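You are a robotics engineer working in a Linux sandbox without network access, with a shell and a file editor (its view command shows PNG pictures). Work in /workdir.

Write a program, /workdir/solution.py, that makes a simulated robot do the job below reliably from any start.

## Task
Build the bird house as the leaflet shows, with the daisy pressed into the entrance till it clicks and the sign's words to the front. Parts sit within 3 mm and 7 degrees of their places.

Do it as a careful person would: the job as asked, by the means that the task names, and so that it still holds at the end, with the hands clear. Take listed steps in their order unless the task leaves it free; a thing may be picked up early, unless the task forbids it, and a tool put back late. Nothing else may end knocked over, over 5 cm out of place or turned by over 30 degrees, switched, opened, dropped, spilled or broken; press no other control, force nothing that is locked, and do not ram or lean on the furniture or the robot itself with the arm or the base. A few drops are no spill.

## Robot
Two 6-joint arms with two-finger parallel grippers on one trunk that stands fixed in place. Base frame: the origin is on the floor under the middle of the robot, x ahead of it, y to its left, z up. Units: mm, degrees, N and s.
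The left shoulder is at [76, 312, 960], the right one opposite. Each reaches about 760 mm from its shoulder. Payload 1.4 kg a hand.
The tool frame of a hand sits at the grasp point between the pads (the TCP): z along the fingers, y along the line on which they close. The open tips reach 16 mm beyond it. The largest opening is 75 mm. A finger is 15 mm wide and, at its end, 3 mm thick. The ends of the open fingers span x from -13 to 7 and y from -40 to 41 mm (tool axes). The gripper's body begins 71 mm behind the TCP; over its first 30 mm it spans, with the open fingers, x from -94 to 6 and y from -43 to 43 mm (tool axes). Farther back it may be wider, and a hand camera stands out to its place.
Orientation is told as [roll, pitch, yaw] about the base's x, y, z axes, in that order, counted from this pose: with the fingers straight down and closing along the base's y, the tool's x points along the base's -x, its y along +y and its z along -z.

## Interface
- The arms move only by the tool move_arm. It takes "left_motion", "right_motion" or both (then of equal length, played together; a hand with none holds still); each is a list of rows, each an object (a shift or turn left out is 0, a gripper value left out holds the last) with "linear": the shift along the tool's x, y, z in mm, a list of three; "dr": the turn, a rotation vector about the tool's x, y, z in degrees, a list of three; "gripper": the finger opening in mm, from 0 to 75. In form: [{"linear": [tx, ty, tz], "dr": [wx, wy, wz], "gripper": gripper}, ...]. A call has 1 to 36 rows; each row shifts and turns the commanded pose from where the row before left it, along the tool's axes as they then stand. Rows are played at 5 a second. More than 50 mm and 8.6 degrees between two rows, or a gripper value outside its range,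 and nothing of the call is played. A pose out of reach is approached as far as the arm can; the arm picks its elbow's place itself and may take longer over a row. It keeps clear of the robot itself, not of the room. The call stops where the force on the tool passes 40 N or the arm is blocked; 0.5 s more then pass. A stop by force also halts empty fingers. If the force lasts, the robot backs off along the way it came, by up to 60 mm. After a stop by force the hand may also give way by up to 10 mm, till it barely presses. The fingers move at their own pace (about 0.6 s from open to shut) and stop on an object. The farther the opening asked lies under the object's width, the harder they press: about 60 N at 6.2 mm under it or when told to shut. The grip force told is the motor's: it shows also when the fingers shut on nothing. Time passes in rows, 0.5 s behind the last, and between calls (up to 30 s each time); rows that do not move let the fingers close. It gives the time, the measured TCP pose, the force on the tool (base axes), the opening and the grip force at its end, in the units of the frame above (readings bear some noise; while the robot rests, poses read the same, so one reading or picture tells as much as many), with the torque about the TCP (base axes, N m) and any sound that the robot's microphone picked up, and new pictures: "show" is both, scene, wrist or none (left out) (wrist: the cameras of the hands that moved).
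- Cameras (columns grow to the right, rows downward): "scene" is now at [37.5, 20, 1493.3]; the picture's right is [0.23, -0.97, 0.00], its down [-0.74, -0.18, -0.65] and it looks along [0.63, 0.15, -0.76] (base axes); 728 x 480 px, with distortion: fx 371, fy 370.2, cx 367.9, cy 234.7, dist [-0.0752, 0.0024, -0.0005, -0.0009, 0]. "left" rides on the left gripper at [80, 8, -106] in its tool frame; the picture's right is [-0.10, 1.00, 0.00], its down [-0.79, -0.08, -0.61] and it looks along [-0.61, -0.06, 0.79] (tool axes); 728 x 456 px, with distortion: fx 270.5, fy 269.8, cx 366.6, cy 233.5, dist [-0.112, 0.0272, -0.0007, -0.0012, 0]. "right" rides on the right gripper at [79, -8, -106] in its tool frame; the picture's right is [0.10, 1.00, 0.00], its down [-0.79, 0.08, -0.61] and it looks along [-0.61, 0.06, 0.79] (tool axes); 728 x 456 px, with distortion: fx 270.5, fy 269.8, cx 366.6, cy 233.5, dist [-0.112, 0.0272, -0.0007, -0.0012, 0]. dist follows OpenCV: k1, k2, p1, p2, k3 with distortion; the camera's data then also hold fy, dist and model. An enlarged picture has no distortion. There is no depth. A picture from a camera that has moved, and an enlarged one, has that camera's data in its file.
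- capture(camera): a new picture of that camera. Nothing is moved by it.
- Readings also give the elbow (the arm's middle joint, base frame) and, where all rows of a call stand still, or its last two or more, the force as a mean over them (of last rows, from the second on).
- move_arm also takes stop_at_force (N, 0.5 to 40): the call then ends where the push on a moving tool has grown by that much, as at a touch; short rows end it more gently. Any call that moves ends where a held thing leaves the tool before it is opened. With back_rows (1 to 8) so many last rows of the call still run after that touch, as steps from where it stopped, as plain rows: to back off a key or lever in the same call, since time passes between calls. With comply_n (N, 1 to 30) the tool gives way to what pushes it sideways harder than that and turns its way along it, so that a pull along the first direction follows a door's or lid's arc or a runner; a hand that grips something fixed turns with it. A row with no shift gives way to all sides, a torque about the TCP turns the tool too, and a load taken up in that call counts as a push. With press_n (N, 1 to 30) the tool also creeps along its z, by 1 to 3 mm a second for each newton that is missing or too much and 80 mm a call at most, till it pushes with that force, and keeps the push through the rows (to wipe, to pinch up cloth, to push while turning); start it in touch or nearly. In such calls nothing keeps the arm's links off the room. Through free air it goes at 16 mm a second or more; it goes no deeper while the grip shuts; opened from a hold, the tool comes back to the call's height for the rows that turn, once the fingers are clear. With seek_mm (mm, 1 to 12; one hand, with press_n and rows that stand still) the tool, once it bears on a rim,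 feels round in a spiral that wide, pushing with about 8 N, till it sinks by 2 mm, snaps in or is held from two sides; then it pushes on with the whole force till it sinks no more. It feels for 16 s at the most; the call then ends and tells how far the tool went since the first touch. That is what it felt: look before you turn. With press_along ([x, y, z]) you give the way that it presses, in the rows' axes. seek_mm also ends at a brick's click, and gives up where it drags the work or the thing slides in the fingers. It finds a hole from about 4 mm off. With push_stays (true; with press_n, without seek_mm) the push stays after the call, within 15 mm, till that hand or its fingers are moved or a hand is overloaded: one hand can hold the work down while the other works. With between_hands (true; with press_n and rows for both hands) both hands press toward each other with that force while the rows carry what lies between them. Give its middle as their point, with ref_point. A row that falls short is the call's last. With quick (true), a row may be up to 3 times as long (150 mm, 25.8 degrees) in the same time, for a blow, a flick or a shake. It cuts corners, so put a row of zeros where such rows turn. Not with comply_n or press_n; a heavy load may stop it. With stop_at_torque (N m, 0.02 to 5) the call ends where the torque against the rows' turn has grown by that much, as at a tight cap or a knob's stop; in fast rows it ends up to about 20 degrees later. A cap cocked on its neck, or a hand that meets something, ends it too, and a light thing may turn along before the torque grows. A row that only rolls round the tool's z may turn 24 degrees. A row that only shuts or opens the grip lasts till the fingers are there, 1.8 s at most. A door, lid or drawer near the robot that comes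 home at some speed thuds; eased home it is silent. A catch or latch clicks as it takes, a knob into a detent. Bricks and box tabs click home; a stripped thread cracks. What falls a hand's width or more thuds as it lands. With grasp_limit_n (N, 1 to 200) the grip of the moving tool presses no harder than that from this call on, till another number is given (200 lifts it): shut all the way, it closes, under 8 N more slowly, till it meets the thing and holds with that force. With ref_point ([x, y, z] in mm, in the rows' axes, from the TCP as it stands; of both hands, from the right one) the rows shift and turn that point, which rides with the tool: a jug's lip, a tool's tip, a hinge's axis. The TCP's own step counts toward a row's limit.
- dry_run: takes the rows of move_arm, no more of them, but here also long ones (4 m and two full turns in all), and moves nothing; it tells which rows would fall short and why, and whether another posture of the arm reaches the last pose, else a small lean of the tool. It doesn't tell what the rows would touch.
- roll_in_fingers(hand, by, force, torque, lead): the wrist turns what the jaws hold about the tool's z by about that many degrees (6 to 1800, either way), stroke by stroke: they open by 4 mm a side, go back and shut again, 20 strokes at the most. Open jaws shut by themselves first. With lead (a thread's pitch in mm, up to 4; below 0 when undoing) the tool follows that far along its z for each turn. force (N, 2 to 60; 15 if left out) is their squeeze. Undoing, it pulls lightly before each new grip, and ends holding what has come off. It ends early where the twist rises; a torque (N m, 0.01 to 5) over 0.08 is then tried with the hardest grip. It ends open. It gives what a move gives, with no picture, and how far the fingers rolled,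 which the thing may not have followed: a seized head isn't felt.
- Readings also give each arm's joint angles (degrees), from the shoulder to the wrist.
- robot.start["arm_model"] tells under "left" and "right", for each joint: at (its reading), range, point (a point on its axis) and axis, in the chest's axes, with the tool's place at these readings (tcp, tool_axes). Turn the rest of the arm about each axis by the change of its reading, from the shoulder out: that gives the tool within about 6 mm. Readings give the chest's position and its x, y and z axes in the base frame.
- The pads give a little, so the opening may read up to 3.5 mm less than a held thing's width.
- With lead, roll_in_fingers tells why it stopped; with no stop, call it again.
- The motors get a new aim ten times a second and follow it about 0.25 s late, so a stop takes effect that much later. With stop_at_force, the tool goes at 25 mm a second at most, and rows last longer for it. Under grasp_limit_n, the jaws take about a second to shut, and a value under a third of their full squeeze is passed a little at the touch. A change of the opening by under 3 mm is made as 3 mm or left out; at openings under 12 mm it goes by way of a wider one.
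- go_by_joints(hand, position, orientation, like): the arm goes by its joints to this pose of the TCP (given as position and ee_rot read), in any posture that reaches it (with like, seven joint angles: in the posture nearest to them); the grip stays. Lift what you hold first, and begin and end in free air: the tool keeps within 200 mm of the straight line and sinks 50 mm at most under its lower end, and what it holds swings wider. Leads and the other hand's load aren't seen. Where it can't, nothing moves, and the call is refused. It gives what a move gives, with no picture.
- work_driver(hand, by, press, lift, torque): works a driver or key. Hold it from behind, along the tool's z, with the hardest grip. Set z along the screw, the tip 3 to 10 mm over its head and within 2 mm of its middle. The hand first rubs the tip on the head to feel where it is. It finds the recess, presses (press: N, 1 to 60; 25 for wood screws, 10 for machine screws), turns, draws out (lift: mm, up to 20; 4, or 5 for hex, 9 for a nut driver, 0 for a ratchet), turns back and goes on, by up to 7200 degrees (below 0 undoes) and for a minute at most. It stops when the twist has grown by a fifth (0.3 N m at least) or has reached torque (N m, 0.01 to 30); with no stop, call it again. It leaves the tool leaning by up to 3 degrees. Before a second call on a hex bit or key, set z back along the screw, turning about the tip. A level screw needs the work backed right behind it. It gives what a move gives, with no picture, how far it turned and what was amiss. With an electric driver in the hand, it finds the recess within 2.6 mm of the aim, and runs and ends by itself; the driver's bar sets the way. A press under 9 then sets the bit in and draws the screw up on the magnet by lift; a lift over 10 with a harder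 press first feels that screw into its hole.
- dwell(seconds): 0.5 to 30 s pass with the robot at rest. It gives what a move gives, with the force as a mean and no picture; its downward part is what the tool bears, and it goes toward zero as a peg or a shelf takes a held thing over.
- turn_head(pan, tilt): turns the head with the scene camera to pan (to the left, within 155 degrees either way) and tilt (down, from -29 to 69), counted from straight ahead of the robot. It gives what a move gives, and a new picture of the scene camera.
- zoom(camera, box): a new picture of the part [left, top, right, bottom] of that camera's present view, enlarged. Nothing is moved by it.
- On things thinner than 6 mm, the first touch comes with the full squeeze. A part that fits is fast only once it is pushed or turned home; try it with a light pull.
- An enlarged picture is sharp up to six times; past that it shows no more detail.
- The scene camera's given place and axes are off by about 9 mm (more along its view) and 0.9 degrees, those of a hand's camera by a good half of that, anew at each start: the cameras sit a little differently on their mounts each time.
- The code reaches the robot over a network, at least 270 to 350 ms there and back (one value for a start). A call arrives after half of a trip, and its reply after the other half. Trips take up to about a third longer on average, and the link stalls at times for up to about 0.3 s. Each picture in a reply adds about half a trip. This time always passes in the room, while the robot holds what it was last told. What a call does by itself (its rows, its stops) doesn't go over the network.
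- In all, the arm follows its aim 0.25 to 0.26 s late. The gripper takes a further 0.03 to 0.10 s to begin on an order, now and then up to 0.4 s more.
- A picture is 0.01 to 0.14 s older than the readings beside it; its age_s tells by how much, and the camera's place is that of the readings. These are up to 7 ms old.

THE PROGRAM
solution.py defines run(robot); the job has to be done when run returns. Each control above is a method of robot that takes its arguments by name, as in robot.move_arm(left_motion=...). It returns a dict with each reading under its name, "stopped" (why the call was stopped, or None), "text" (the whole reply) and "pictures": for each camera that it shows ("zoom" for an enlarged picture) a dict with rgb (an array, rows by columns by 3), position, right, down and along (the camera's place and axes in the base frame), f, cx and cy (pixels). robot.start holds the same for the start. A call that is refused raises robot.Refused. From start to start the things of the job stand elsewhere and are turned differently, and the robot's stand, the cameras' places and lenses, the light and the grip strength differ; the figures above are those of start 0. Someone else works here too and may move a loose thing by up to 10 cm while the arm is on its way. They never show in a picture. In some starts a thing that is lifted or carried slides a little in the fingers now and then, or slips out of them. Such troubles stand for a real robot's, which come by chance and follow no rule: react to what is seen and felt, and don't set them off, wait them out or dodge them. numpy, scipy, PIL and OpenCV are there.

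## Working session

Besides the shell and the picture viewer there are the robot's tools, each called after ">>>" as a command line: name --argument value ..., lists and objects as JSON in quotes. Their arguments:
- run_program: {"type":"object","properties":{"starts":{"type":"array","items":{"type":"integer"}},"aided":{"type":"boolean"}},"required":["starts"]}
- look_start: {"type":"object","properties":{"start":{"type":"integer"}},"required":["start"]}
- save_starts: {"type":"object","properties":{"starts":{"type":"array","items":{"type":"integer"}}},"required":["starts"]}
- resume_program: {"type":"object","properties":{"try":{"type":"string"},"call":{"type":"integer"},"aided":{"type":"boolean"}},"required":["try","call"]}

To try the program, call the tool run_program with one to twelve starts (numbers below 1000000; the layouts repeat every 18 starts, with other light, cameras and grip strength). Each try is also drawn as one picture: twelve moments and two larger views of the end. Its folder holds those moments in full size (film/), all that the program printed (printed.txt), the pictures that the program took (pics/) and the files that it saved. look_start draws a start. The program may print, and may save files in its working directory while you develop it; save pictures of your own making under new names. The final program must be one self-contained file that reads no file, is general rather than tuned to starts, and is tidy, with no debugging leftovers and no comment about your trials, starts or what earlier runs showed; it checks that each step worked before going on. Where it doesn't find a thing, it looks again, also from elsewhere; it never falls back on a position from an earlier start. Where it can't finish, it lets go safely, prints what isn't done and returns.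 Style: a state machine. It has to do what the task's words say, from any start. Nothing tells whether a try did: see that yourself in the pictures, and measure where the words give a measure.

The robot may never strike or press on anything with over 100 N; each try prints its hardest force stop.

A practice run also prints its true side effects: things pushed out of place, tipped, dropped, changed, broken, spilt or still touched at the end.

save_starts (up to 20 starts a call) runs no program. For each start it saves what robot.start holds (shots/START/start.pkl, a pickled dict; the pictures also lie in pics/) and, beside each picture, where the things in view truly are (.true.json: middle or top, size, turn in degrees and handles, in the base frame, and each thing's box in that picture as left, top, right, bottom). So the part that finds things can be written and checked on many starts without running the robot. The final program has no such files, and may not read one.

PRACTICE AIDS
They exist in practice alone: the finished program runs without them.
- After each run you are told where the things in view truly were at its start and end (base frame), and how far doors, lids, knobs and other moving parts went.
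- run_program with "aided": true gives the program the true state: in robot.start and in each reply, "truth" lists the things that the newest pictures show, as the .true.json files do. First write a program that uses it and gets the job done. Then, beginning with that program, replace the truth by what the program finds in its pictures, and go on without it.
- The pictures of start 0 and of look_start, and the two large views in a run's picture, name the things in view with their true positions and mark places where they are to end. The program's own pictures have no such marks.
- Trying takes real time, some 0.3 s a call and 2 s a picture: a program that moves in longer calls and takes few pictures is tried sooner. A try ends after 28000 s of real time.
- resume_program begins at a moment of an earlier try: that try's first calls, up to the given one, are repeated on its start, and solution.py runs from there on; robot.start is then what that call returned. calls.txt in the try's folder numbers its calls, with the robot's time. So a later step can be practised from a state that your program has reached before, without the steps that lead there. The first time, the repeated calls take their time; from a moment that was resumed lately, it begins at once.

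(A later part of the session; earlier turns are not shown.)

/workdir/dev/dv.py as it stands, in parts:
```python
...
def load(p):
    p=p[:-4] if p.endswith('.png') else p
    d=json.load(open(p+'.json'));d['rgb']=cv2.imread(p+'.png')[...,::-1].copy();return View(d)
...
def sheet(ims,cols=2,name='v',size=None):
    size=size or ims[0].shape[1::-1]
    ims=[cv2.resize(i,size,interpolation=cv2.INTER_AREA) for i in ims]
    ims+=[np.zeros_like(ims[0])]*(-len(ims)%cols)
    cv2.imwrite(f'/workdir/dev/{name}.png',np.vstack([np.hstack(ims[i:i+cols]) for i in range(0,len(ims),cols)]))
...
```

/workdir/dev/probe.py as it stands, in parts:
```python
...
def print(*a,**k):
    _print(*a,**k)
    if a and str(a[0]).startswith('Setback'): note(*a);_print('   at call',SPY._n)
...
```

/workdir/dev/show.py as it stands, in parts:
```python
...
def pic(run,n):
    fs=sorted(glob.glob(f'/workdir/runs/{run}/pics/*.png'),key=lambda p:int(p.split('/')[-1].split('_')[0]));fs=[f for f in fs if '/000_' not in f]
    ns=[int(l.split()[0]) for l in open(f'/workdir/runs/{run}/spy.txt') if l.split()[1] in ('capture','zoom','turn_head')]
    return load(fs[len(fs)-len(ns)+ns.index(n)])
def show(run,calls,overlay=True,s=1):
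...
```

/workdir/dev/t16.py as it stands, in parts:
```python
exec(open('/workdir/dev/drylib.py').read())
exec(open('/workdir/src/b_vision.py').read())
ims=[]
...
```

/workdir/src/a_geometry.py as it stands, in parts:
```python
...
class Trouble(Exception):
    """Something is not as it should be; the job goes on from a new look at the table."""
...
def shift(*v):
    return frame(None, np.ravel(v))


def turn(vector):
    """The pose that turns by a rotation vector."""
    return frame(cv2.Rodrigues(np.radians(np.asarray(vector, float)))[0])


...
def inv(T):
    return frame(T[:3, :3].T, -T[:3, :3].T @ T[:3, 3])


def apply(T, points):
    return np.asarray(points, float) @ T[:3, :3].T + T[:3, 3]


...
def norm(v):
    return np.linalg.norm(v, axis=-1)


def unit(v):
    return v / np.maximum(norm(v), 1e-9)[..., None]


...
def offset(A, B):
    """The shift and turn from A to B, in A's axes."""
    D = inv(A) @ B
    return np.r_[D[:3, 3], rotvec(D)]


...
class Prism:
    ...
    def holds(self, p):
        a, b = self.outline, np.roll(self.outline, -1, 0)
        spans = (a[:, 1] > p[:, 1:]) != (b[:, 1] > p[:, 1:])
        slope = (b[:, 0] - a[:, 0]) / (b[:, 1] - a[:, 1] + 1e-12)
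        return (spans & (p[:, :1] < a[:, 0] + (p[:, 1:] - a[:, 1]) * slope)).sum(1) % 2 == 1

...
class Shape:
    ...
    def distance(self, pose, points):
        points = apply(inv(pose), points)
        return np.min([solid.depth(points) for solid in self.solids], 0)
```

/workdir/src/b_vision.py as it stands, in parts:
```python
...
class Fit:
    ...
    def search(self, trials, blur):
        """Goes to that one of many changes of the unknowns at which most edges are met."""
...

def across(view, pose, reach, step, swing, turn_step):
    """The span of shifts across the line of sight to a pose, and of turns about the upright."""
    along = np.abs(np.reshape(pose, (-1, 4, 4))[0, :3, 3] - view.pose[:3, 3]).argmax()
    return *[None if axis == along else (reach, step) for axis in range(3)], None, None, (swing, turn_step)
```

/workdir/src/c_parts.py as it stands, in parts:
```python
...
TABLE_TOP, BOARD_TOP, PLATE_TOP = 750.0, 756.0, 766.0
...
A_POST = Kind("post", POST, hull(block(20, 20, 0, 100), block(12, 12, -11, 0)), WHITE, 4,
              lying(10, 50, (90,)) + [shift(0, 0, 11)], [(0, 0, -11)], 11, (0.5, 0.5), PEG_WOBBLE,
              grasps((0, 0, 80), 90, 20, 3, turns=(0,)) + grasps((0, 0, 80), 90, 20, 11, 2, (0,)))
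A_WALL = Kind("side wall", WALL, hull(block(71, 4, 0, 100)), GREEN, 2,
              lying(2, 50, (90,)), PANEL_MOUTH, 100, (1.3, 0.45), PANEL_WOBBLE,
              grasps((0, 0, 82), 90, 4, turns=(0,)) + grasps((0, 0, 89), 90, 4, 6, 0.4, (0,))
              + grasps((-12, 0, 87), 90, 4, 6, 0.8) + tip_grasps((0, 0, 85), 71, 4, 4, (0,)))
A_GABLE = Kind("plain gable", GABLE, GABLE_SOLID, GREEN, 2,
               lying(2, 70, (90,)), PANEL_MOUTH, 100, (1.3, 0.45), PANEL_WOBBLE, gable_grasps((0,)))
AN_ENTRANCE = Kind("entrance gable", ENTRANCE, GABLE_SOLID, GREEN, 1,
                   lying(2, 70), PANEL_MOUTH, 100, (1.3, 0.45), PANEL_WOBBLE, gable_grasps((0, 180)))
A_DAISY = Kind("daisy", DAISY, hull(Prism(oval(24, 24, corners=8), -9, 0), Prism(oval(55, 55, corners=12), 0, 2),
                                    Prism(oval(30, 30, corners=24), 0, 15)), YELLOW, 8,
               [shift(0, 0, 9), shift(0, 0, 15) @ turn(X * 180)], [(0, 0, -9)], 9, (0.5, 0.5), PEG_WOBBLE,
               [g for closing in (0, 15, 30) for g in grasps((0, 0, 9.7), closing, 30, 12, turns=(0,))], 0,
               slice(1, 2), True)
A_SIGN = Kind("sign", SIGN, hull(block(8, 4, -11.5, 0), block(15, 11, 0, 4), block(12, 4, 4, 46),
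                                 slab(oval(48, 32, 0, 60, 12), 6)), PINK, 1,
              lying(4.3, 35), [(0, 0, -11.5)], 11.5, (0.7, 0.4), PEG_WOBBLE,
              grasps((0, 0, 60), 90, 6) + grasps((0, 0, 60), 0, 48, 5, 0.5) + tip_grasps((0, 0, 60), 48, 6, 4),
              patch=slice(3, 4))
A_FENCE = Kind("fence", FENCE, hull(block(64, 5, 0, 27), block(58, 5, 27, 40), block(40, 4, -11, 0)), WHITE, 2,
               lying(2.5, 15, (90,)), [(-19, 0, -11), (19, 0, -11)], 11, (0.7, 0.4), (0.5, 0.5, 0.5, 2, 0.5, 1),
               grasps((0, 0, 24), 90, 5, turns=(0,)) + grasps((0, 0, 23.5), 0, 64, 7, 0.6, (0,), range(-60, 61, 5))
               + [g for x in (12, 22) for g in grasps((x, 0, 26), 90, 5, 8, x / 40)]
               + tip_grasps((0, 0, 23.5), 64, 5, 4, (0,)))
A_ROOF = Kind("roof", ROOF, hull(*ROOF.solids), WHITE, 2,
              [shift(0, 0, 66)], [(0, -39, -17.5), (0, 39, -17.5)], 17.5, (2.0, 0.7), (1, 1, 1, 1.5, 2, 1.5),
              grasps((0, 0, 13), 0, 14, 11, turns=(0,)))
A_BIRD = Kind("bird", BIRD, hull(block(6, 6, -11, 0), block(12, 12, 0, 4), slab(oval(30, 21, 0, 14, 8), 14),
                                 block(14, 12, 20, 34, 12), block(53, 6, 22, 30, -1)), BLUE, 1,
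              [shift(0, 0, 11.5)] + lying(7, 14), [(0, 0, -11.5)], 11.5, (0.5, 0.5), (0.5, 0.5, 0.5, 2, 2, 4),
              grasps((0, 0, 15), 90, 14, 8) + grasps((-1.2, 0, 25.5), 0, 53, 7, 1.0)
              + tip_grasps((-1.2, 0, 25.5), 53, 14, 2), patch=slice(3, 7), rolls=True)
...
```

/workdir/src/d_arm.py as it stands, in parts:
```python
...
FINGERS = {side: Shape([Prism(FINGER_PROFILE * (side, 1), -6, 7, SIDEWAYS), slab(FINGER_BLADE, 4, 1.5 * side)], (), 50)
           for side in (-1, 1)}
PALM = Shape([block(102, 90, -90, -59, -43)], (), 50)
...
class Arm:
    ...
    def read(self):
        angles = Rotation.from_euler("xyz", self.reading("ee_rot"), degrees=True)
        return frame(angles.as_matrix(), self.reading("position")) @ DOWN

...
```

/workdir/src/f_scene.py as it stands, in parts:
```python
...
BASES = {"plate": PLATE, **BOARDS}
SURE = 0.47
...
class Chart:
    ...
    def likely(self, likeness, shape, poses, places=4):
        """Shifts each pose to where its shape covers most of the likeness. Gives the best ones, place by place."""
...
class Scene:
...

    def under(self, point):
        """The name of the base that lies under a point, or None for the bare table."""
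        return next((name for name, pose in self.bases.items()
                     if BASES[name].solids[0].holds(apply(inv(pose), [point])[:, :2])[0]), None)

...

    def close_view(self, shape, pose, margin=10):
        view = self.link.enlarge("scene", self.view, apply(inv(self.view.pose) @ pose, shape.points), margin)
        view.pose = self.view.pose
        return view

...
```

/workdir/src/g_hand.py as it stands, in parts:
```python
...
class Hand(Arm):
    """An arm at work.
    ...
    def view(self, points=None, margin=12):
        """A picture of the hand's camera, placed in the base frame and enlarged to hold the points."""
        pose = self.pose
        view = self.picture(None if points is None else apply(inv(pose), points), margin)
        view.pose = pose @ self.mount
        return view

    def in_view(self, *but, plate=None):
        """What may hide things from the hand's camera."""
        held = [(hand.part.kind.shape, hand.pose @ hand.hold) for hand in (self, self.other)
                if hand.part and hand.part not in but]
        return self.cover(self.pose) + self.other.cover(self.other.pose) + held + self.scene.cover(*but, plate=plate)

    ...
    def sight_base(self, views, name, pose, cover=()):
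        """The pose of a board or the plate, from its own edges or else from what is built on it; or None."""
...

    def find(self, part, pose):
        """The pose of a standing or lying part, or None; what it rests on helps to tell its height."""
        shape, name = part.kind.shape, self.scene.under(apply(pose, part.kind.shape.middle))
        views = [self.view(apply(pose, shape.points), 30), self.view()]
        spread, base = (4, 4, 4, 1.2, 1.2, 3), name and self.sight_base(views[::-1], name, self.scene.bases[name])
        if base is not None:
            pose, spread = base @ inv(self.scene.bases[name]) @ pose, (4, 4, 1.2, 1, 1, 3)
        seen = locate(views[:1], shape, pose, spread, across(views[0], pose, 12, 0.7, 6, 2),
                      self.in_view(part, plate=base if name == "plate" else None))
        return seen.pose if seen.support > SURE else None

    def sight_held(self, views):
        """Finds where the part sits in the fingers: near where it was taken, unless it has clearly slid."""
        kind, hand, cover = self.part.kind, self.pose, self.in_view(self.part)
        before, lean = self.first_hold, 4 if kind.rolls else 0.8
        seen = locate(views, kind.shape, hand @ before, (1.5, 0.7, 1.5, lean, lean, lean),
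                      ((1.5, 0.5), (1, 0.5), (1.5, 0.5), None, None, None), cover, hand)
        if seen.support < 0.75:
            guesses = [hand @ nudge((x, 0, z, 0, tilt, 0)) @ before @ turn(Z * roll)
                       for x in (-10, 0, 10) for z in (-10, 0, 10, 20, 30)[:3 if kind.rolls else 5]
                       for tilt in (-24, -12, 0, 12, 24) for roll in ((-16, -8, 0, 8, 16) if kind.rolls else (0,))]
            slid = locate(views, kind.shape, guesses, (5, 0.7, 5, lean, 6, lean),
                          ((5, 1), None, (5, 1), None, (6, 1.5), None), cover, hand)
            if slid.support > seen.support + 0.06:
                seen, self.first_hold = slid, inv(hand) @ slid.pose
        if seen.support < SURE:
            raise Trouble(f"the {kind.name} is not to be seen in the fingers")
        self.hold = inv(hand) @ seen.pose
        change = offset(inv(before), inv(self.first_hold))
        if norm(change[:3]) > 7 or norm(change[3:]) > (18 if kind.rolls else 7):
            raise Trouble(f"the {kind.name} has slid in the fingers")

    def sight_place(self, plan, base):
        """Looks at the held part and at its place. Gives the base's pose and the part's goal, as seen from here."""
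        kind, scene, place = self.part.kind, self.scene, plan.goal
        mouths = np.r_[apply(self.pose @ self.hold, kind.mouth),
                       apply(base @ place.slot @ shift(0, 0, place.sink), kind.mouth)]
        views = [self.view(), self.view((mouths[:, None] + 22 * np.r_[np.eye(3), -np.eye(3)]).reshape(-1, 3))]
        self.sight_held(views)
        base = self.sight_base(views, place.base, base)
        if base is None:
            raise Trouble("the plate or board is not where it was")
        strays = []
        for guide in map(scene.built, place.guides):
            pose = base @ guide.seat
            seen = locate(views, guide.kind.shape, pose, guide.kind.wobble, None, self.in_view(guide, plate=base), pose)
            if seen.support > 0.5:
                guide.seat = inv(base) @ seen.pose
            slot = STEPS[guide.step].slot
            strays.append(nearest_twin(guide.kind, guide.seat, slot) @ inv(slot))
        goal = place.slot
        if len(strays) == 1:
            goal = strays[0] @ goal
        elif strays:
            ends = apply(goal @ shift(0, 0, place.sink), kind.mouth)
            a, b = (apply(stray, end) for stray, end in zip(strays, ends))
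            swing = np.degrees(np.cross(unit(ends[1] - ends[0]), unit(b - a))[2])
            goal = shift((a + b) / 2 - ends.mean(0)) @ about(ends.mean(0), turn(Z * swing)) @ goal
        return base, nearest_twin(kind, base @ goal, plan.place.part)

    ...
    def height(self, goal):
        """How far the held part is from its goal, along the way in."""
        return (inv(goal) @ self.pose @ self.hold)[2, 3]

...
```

View /workdir/dev/v.png

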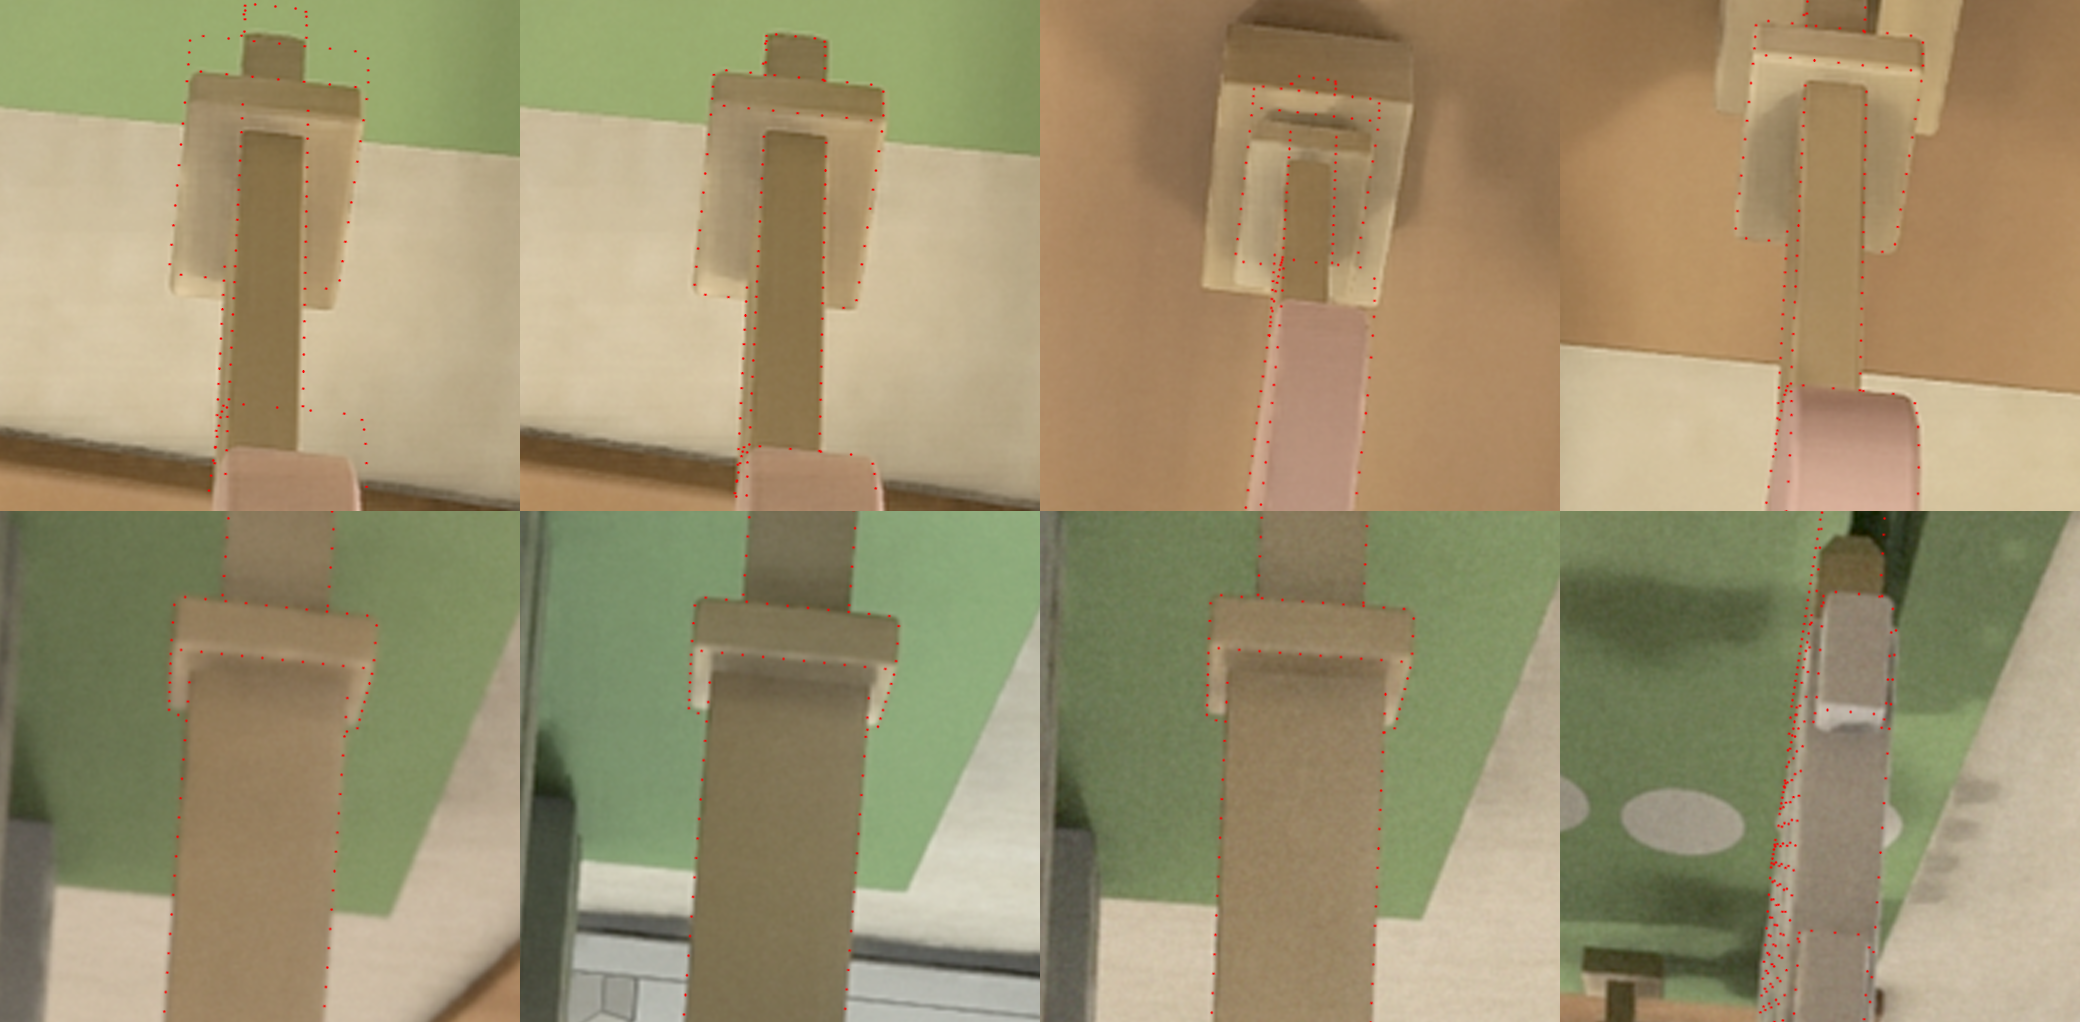

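```bash
cd /workdir && python - <<'E'
p='src/g_hand.py';s=open(p).read()
a=s.index("    def find(self, part, pose):");b=s.index("    def sight_place(self")
s=s[:a]+'''    def find(self, part, pose):
        """The pose of a standing or lying part, or None; what it rests on or beside helps to tell its height."""
        shape, scene = part.kind.shape, self.scene
        name = scene.nearest_base(apply(pose, shape.middle))
        views = [self.view(apply(pose, shape.points), 30), self.view()]
        base = self.sight_base(views[::-1], name, scene.bases[name])
        cover = self.in_view(part, plate=base if name == "plate" else None)
        if base is None:
            seen = locate(views[:1], shape, pose, (4, 4, 3, 1.2, 1.2, 3), across(views[0], pose, 12, 0.7, 6, 2), cover)
        else:
            pose = base @ inv(scene.bases[name]) @ pose
            seen = better(*[locate(views[:1], shape, pose, (reach / 3, reach / 3, 1.2, 1, 1, 3),
                                   across(views[0], pose, reach, 0.7, 6, 2), cover) for reach in (2, 12)])
        return seen.pose if seen.support > SURE else None

    def sight_held(self, views):
        """Finds where the part sits in the fingers: near where it was taken, unless it has clearly slid down."""
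        kind, hand, cover = self.part.kind, self.pose, self.in_view(self.part)
        before, lean, depth = self.first_hold, 4 if kind.rolls else 0.8, 0.7 if self.width < 8 else 2.5
        sight = apply(before, kind.mouth).mean(0) - self.mount[:3, 3]
        axes = hand @ turn(Y * np.degrees(np.arctan2(sight[0], sight[2])))
        seen = locate(views[::-1], kind.shape, hand @ before, (3, 0.7, depth, lean, lean, lean),
                      ((6, 0.3), (1, 0.5), None, None, None, None), cover, axes)
        if seen.support < 0.75:
            down = -unit(hand[2, :3] * (1, 0, 1))
            guesses = [hand @ shift(0, 0, 8) @ turn(Y * tilt) @ shift(down * slide - 8 * Z) @ before @ turn(Z * roll)
                       for slide in range(0, 36, 7) for tilt in (-24, -12, 0, 12, 24)
                       for roll in ((-16, -8, 0, 8, 16) if kind is A_DAISY else (0,))]
            slid = locate(views, kind.shape, guesses, (4, 0.7, 2 * depth, lean, 4, lean),
                          ((5, 0.5), None, None, None, (6, 1.5), None), cover, axes)
            if better(seen, slid) is slid:
                seen, self.first_hold = slid, inv(hand) @ slid.pose
        if seen.support < SURE:
            raise Trouble(f"the {kind.name} is not to be seen in the fingers")
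        self.hold = inv(hand) @ seen.pose
        change = offset(inv(before), inv(self.first_hold))
        if norm(change[:3]) > 7 or norm(change[3:]) > (18 if kind.rolls else 7):
            raise Trouble(f"the {kind.name} has slid in the fingers")

'''+s[b:]
open(p,'w').write(s)
p='src/b_vision.py';s=open(p).read()
s=s.replace('''def across(view''','''def better(likely, other):
    """The likelier of two sightings, unless the other fits clearly better."""
    return other if other.support > likely.support + 0.1 else likely


def across(view''')
open(p,'w').write(s)
p='src/f_scene.py';s=open(p).read()
a=s.index("    def under(self, point):");b=s.index("    def close_view(")
s=s[:a]+'''    def nearest_base(self, point):
        return min(self.bases, key=lambda name: BASES[name].distance(self.bases[name], [point])[0])

    def ground(self, point):
        """The height of the plate, board or table under a point."""
        return max([TABLE_TOP] + [pose[2, 3] for name, pose in self.bases.items()
                                  if BASES[name].solids[0].holds(apply(inv(pose), [point])[:, :2])[0]])

'''+s[b:]
open(p,'w').write(s)
E
cat > dev/t20.py <<'E'
# in-hand fits on logged pictures: same answer from shifted guesses? slides found?
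exec(open('/workdir/dev/show.py').read().split("if __"+"name")[0])
KN={k.name:k for k in (A_POST,A_WALL,A_GABLE,AN_ENTRANCE,A_DAISY,A_SIGN,A_FENCE,A_ROOF,A_BIRD)}
class F: pass
def cases(run,per=2):
    L=pickle.load(open(f'runs/{run}/log.pkl','rb'));gaps={}
    g=None
    for l in open(f'runs/{run}/spy.txt'):
        m=re.search(r'gap=([\d.]+)',l)
        if m and 'motion' in l: g=float(m.group(1))
        if l[0]!='#': gaps[int(l.split()[0])]=g
    seen=set();last=(None,-99,0)
    for e in L:
        if e[1] in KN and len(e[2])==2 and e[6] is not None and e[0] not in seen and norm((inv(e[6])@e[2][0][1])[:3,3]-(80,0,-106))<25:
            seen.add(e[0]);k=last[2]+1 if e[1]==last[0] and e[0]-last[1]<12 else 0;last=(e[1],e[0],k)
            if k in (0,2)[:per]: yield e,gaps[e[0]]
def fit(e,gap,vs,guess):
    f=F();f.part=F();f.part.kind=KN[e[1]];f.pose=hand=e[6];f.mount=inv(hand)@vs[0].pose;f.width=gap+1;f.first_hold=inv(hand)@guess;f.hold=None
    f.in_view=lambda *a:[(FINGERS[s],hand@shift(0,s*gap/2,0)) for s in(-1,1)]+[(PALM,hand)]
    try: Hand.sight_held(f,vs);t=' '
    except Trouble as x: t='S' if 'slid' in str(x) else 'X'
    return t,None if f.hold is None else hand@f.hold
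_l=locate
def locate(*a,**k):
    r=_l(*a,**k);SUP.append(round(float(r.support),2));return r
SUP=[]
if __name__=='__main__':
  for run in sys.argv[1:]:
    for e,gap in cases(run):
        vs=[]
        for n,p in e[2]:
            v=pic(run,n);v.pose=p;vs.append(v)
        kind=KN[e[1]];m=kind.mouth.mean(0);hand=e[6];s=unit(apply(e[3],m)-vs[0].pose[:3,3]);x=unit(np.cross(hand[:3,1],s))
        def d(a,b): return ' none' if a is None or b is None else '%4.1f/%4.1f'%((apply(a,m)-apply(b,m))@x,(apply(a,m)-apply(b,m))@s)
        SUP.clear();t,T=fit(e,gap,vs,e[3]);line=f'{run[-1]} {e[0]} {e[1][:8]:8} g{gap:4.0f} old{e[5]:.2f} {SUP!s:12} {t}{d(T,e[3])} |'
        T=e[3] if T is None else T
        for sh in (shift(4*x),shift(-4*x),shift(0,0,12),shift(0,0,25)):
            t,U=fit(e,gap,vs,sh@T);line+=f' {t}{d(U,T)}'
        print(line,flush=True)
E
export OMP_NUM_THREADS=1; time (python dev/t20.py 024_start0 024_start3 > /tmp/a0 2>&1 & python dev/t20.py 024_start2 > /tmp/a1 2>&1; wait); cat /tmp/a0 /tmp/a1
```

```text
0 60 post     g  19 old0.88 [0.88]         0.2/-1.1 |  -0.0/-0.2   0.0/ 0.1 S 0.0/ 0.1 S 0.0/ 0.2
0 68 post     g  19 old0.90 [0.9]          0.2/-1.2 |  -0.0/-0.2   0.0/ 0.1 S 0.0/-0.0 S 0.0/ 0.0
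0 121 post     g  19 old0.83 [0.84]        -0.0/-0.8 |   0.0/-0.1   0.0/ 0.2 S 0.1/ 0.2 S 0.1/ 0.2
0 129 post     g  19 old0.89 [0.89]        -0.0/-1.0 |  -0.0/-0.3   0.0/-0.0 S-0.0/-0.2 S 0.0/ 0.0
0 157 post     g  19 old0.85 [0.86]         0.1/-0.9 |  -0.0/-0.1   0.0/ 0.1 S 0.0/ 0.1 S 0.0/ 0.1
0 165 post     g  19 old0.83 [0.57, 0.54]   0.3/-1.2 |   3.7/ 1.0  -2.8/-1.3  -9.0/-9.9  -15.9/-19.2
0 200 post     g  19 old0.89 [0.89]        -0.2/-0.4 |  -0.0/-0.1   0.0/ 0.2 S 0.0/ 0.1 S 0.0/ 0.2
0 208 post     g  19 old0.90 [0.9]         -0.2/-0.4 |  -0.0/-0.1   0.0/ 0.1 S 0.0/ 0.0 S 0.0/ 0.1
0 237 side wal g   3 old0.87 [0.87]        -0.5/ 0.2 |   4.0/-0.1  -3.4/-0.1 S 0.3/ 0.8 S-0.2/-3.9
0 245 side wal g   3 old0.95 [0.94]        -0.3/ 0.1 |   3.3/ 0.1  -3.4/-0.1  -7.4/-9.1 S-0.3/-3.9
0 282 side wal g   3 old0.82 [0.86]        -1.4/ 0.4 |   3.8/-0.0  -4.2/-0.2 S 0.2/ 1.0 S-0.2/-4.4
0 290 side wal g   3 old0.91 [0.91]         0.0/-0.4 |   2.8/ 0.1  -3.5/ 0.0 S 3.4/-1.0 S-1.6/-4.1
0 354 plain ga g  70 old0.85 [0.86]        -0.8/-0.6 |  -0.0/ 0.0   0.0/-0.1 S-0.0/-0.1 S-0.0/-0.1
0 394 entrance g  70 old0.82 [0.83]         0.3/-0.1 |  -0.0/-0.1  -0.0/ 0.0 S-0.0/-0.2 S-0.0/-0.0
0 402 entrance g  70 old0.80 [0.8]          0.3/-0.1 |  -0.0/-0.1  -0.0/ 0.0 S-0.0/-0.0 S-0.0/ 0.0
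0 445 daisy    g  27 old0.27 [0.37, 0.6]    3.8/-1.6 |   0.0/-0.8   0.0/-0.8 X none X none
0 453 daisy    g  27 old0.66 [0.67, 0.68]  -0.1/-0.4 |   0.0/-0.1   0.0/-0.2 X none X none
0 490 sign     g  46 old0.87 [0.86]        -0.1/-1.6 |   0.1/-0.3   0.1/-0.3 S 0.2/-0.4 S 0.2/-0.4
0 498 sign     g  46 old0.89 [0.88]        -0.3/-1.4 |   0.2/-0.3   0.2/-0.3 S 0.3/-0.4 S 0.3/-0.4
0 528 fence    g  63 old0.67 [0.67, 0.67]  -0.0/-0.1 |  -0.0/-0.0   0.0/-0.0 S-0.0/-0.0 S 0.0/-0.1
0 536 fence    g  63 old0.71 [0.72, 0.71]  -0.0/-0.1 |  -0.0/ 0.1  -0.0/ 0.1 S-0.0/ 0.1 S-0.0/ 0.1
0 568 fence    g   4 old0.54 [0.54, 0.56]  -0.2/ 0.2 |   0.0/ 0.1  -0.0/ 0.1 S 9.7/-12.6 S-6.0/ 2.3
0 576 fence    g   4 old0.60 [0.61, 0.64]   0.0/-0.0 |   0.0/ 0.0   0.0/ 0.0 S 7.6/-5.7 S 0.2/ 0.6
0 608 roof     g  13 old0.67 [0.67, 0.67]  -0.7/-1.6 |   0.0/-0.0  -0.0/-0.0 S 0.0/-0.0 S-0.0/-0.0
0 616 roof     g  13 old0.64 [0.67, 0.66]  -0.9/-1.2 |   0.0/-0.3  -0.0/-0.1 S 0.0/-0.2 S 0.0/-0.1
3 66 post     g  19 old0.73 [0.75]         0.1/-1.3 |  -0.0/-0.3   0.0/ 0.0 S-0.0/-0.5 S-0.0/-0.1
3 74 post     g  19 old0.76 [0.76]         0.1/ 0.1 |   0.0/ 0.0   0.0/ 0.3 S 0.0/ 0.1 S 0.0/ 0.1
3 149 post     g  19 old0.71 [0.72, 0.72]  -0.3/-0.1 |  -0.0/-0.2   0.0/ 0.1 S-0.1/-0.5 S-0.0/-0.0
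3 157 post     g  19 old0.75 [0.76]        -0.2/-0.1 |  -0.1/-0.3   0.0/ 0.1 S-0.1/-0.7 S-0.0/-0.1
3 184 post     g  19 old0.69 [0.69, 0.68]  -0.4/ 0.6 |  -0.0/-0.0   0.0/ 0.3 S 0.0/ 0.4 S 2.1/-2.0
3 192 post     g  19 old0.72 [0.71, 0.71]  -0.4/ 0.3 |  -0.0/-0.2   0.0/ 0.2 S 0.0/ 0.1 S 0.0/ 0.1
3 226 post     g  19 old0.80 [0.8]         -0.4/-0.1 |  -0.0/-0.1   0.0/ 0.2 S-0.0/ 0.1 S 0.0/ 0.1
3 234 post     g  19 old0.81 [0.81]        -0.4/ 0.0 |  -0.0/-0.1   0.0/ 0.2 S 0.0/ 0.1 S 0.0/ 0.2
3 272 side wal g   3 old0.92 [0.92]         0.2/-0.2 |   1.6/ 0.1   0.0/-0.0 S 0.2/ 0.6 S 0.3/ 1.0
3 316 side wal g   3 old0.91 [0.89]        -0.8/ 0.3 |   0.4/ 0.0  -1.0/-0.3 S 0.1/ 1.0 S 0.2/ 1.3
3 360 plain ga g  69 old0.87 [0.88]        -0.6/-0.3 |   0.0/ 0.1   0.0/-0.1 S-0.0/ 0.1 S-0.0/ 0.2
3 400 entrance g   3 old0.76 [0.76]        -0.5/ 0.3 |   1.0/ 0.3  -1.1/-0.2 S-0.5/-4.3 S-0.3/-3.8
3 408 entrance g   3 old0.78 [0.8]         -0.5/ 0.3 |   1.7/ 0.2  -1.1/-0.3 S-0.5/-4.2 S-0.4/-3.3
3 456 daisy    g  29 old0.73 [0.73, 0.73]   2.3/-0.8 |   0.0/-0.0   0.0/-0.0 S-0.0/ 0.1 S 0.0/-0.1
3 464 daisy    g  29 old0.83 [0.82]         2.4/-0.8 |   0.0/-0.1   0.0/-0.1 S-0.0/ 0.0 S-0.0/-0.0
3 501 sign     g   5 old0.58 [0.73, 0.75]  -2.4/ 0.1 |   0.0/ 0.2  -0.0/ 0.2 S 0.1/ 1.5 S 0.0/ 2.7
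3 513 sign     g   5 old0.72 [0.7, 0.72]    0.2/-0.2 |   0.0/-0.1   0.0/-0.0  -3.4/-9.9 S-24.3/ 3.9
2 71 post     g  19 old0.78 [0.78]        -0.9/-0.0 |   0.0/ 0.0   0.0/ 0.2 S 0.0/ 0.2 S 0.0/ 0.2
2 79 post     g  19 old0.81 [0.81]        -0.9/-0.0 |   0.0/ 0.0   0.0/ 0.2 S 0.0/ 0.2 S 0.1/ 0.3
2 149 post     g  19 old0.84 [0.84]         0.3/-0.7 |  -0.0/-0.1   0.0/ 0.1 S 0.0/-0.0 S 0.0/-0.0
2 157 post     g  19 old0.82 [0.72, 0.6]    0.3/-0.8 |   2.9/ 0.7   0.0/ 0.0 S 1.1/-1.0 S-0.1/-0.4
2 201 post     g  19 old0.82 [0.82]        -0.2/-0.4 |  -0.0/-0.0   0.0/ 0.1 S 0.0/ 0.1 S 0.0/ 0.1
2 209 post     g  19 old0.84 [0.83]        -0.1/-0.5 |  -0.0/-0.1   0.0/ 0.1 S-0.0/-0.1 S-0.0/-0.1
2 238 post     g  19 old0.83 [0.83]         0.9/-0.5 |   0.0/ 0.0   0.0/ 0.2 S 0.0/ 0.1 S 0.0/ 0.1
2 246 post     g  19 old0.83 [0.83]         0.9/-0.6 |   0.0/-0.0   0.0/ 0.1 S 0.0/ 0.1 S 0.0/ 0.2
2 274 side wal g   3 old0.91 [0.91]        -0.8/ 0.1 |   1.6/ 0.1   0.0/ 0.0 S 0.2/ 0.7 S-0.5/-1.5
2 282 side wal g   3 old0.91 [0.91]        -0.8/ 0.1 |   3.2/ 0.1  -0.1/ 0.1  -5.4/-9.2 S-0.5/-1.5
2 320 side wal g   3 old0.84 [0.9]         -2.0/ 0.4 |   2.1/ 0.1  -0.0/-0.0  -6.0/-8.9 S 0.3/ 1.4
2 328 side wal g   3 old0.84 [0.91]        -2.0/ 0.4 |   3.8/ 0.0  -0.7/-0.3 S 0.2/ 1.1 S 0.3/ 1.4
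2 376 plain ga g  70 old0.94 [0.95]        -1.3/-0.1 |  -0.0/ 0.1  -0.0/-0.0 S-0.0/ 0.1 S-0.0/ 0.1
2 384 plain ga g  70 old0.91 [0.9]         -1.3/-0.2 |  -0.0/ 0.1  -0.0/-0.0 S-0.0/ 0.1 S-0.0/ 0.0
2 427 entrance g  70 old0.89 [0.89]        -3.5/-2.5 |  -0.0/-0.1  -0.0/-0.1 S-0.0/-0.1 S-0.0/-0.1
2 435 entrance g  70 old0.90 [0.9]         -3.5/-2.5 |  -0.0/-0.1  -0.0/-0.1 S-0.0/-0.1 S-0.0/-0.2
2 479 daisy    g  28 old0.74 [0.72, 0.73]  -0.4/-0.2 |  -0.0/-0.0  -0.0/-0.0 X none X none
2 487 daisy    g  28 old0.73 [0.74, 0.75]  -0.4/-0.1 |  -0.0/ 0.0   0.0/ 0.0 S-0.0/ 0.1 X none
2 557 sign     g  46 old0.81 [0.81]        -0.1/-1.7 |   0.2/-0.4   0.2/-0.4 S 0.3/-0.6 S 0.3/-0.6
2 565 sign     g  46 old0.81 [0.82]        -0.2/-1.6 |   0.3/-0.5   0.3/-0.5 S 0.4/-0.7 S 0.4/-0.7
2 614 fence    g  63 old0.78 [0.78]        -0.9/-1.0 |  -0.0/-0.0   0.0/-0.1 S 0.0/-0.1 S 0.0/-0.0
2 622 fence    g  63 old0.79 [0.79]        -0.9/-1.0 |  -0.0/-0.1  -0.0/-0.1 S-0.0/-0.1 S-0.0/-0.1
2 647 fence    g   4 old0.44 [0.54, 0.4]   -2.9/-0.0 |   0.8/ 0.2  -2.1/ 0.1 S-1.8/-2.2  -23.4/-12.7
2 660 fence    g   4 old0.56 [0.61, 0.59]   3.9/ 0.2 |   6.6/-0.3  -0.0/ 0.1  -7.7/-3.6 S-0.5/ 0.6
2 707 roof     g  13 old0.61 [0.61, 0.6]    2.7/-0.2 |   0.1/-0.2  -0.0/-0.0 S 0.0/-0.2 S 0.0/-0.1
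2 715 roof     g  13 old0.69 [0.69, 0.69]   2.6/-0.4 |   0.0/-0.0  -0.0/-0.0 S 0.0/-0.1 S 0.0/-0.0
2 760 bird     g  13 old0.47 [0.81]        -1.3/-6.3 |  -0.0/-2.4  -0.1/-2.3 S-0.1/-2.7 S-0.1/-2.8
2 771 bird     g  13 old0.72 [0.87]         0.3/-2.5 |   0.0/-0.2   0.0/-0.2 S 0.0/-0.1 S-4.8/ 2.0
real	1m24.378s
user	2m12.173s
sys	0m0.770s
```

```bash
cd /workdir && export OMP_NUM_THREADS=1 && python - <<'E'
exec(open('/workdir/dev/show.py').read().split("if __"+"name")[0])
ims=show('024_start0',[244,245],False)+show('024_start0',[244,245])+show('024_start2',[327,328],False)
sheet(ims,2,size=(728,456))
E
```

```text
(no output)
```

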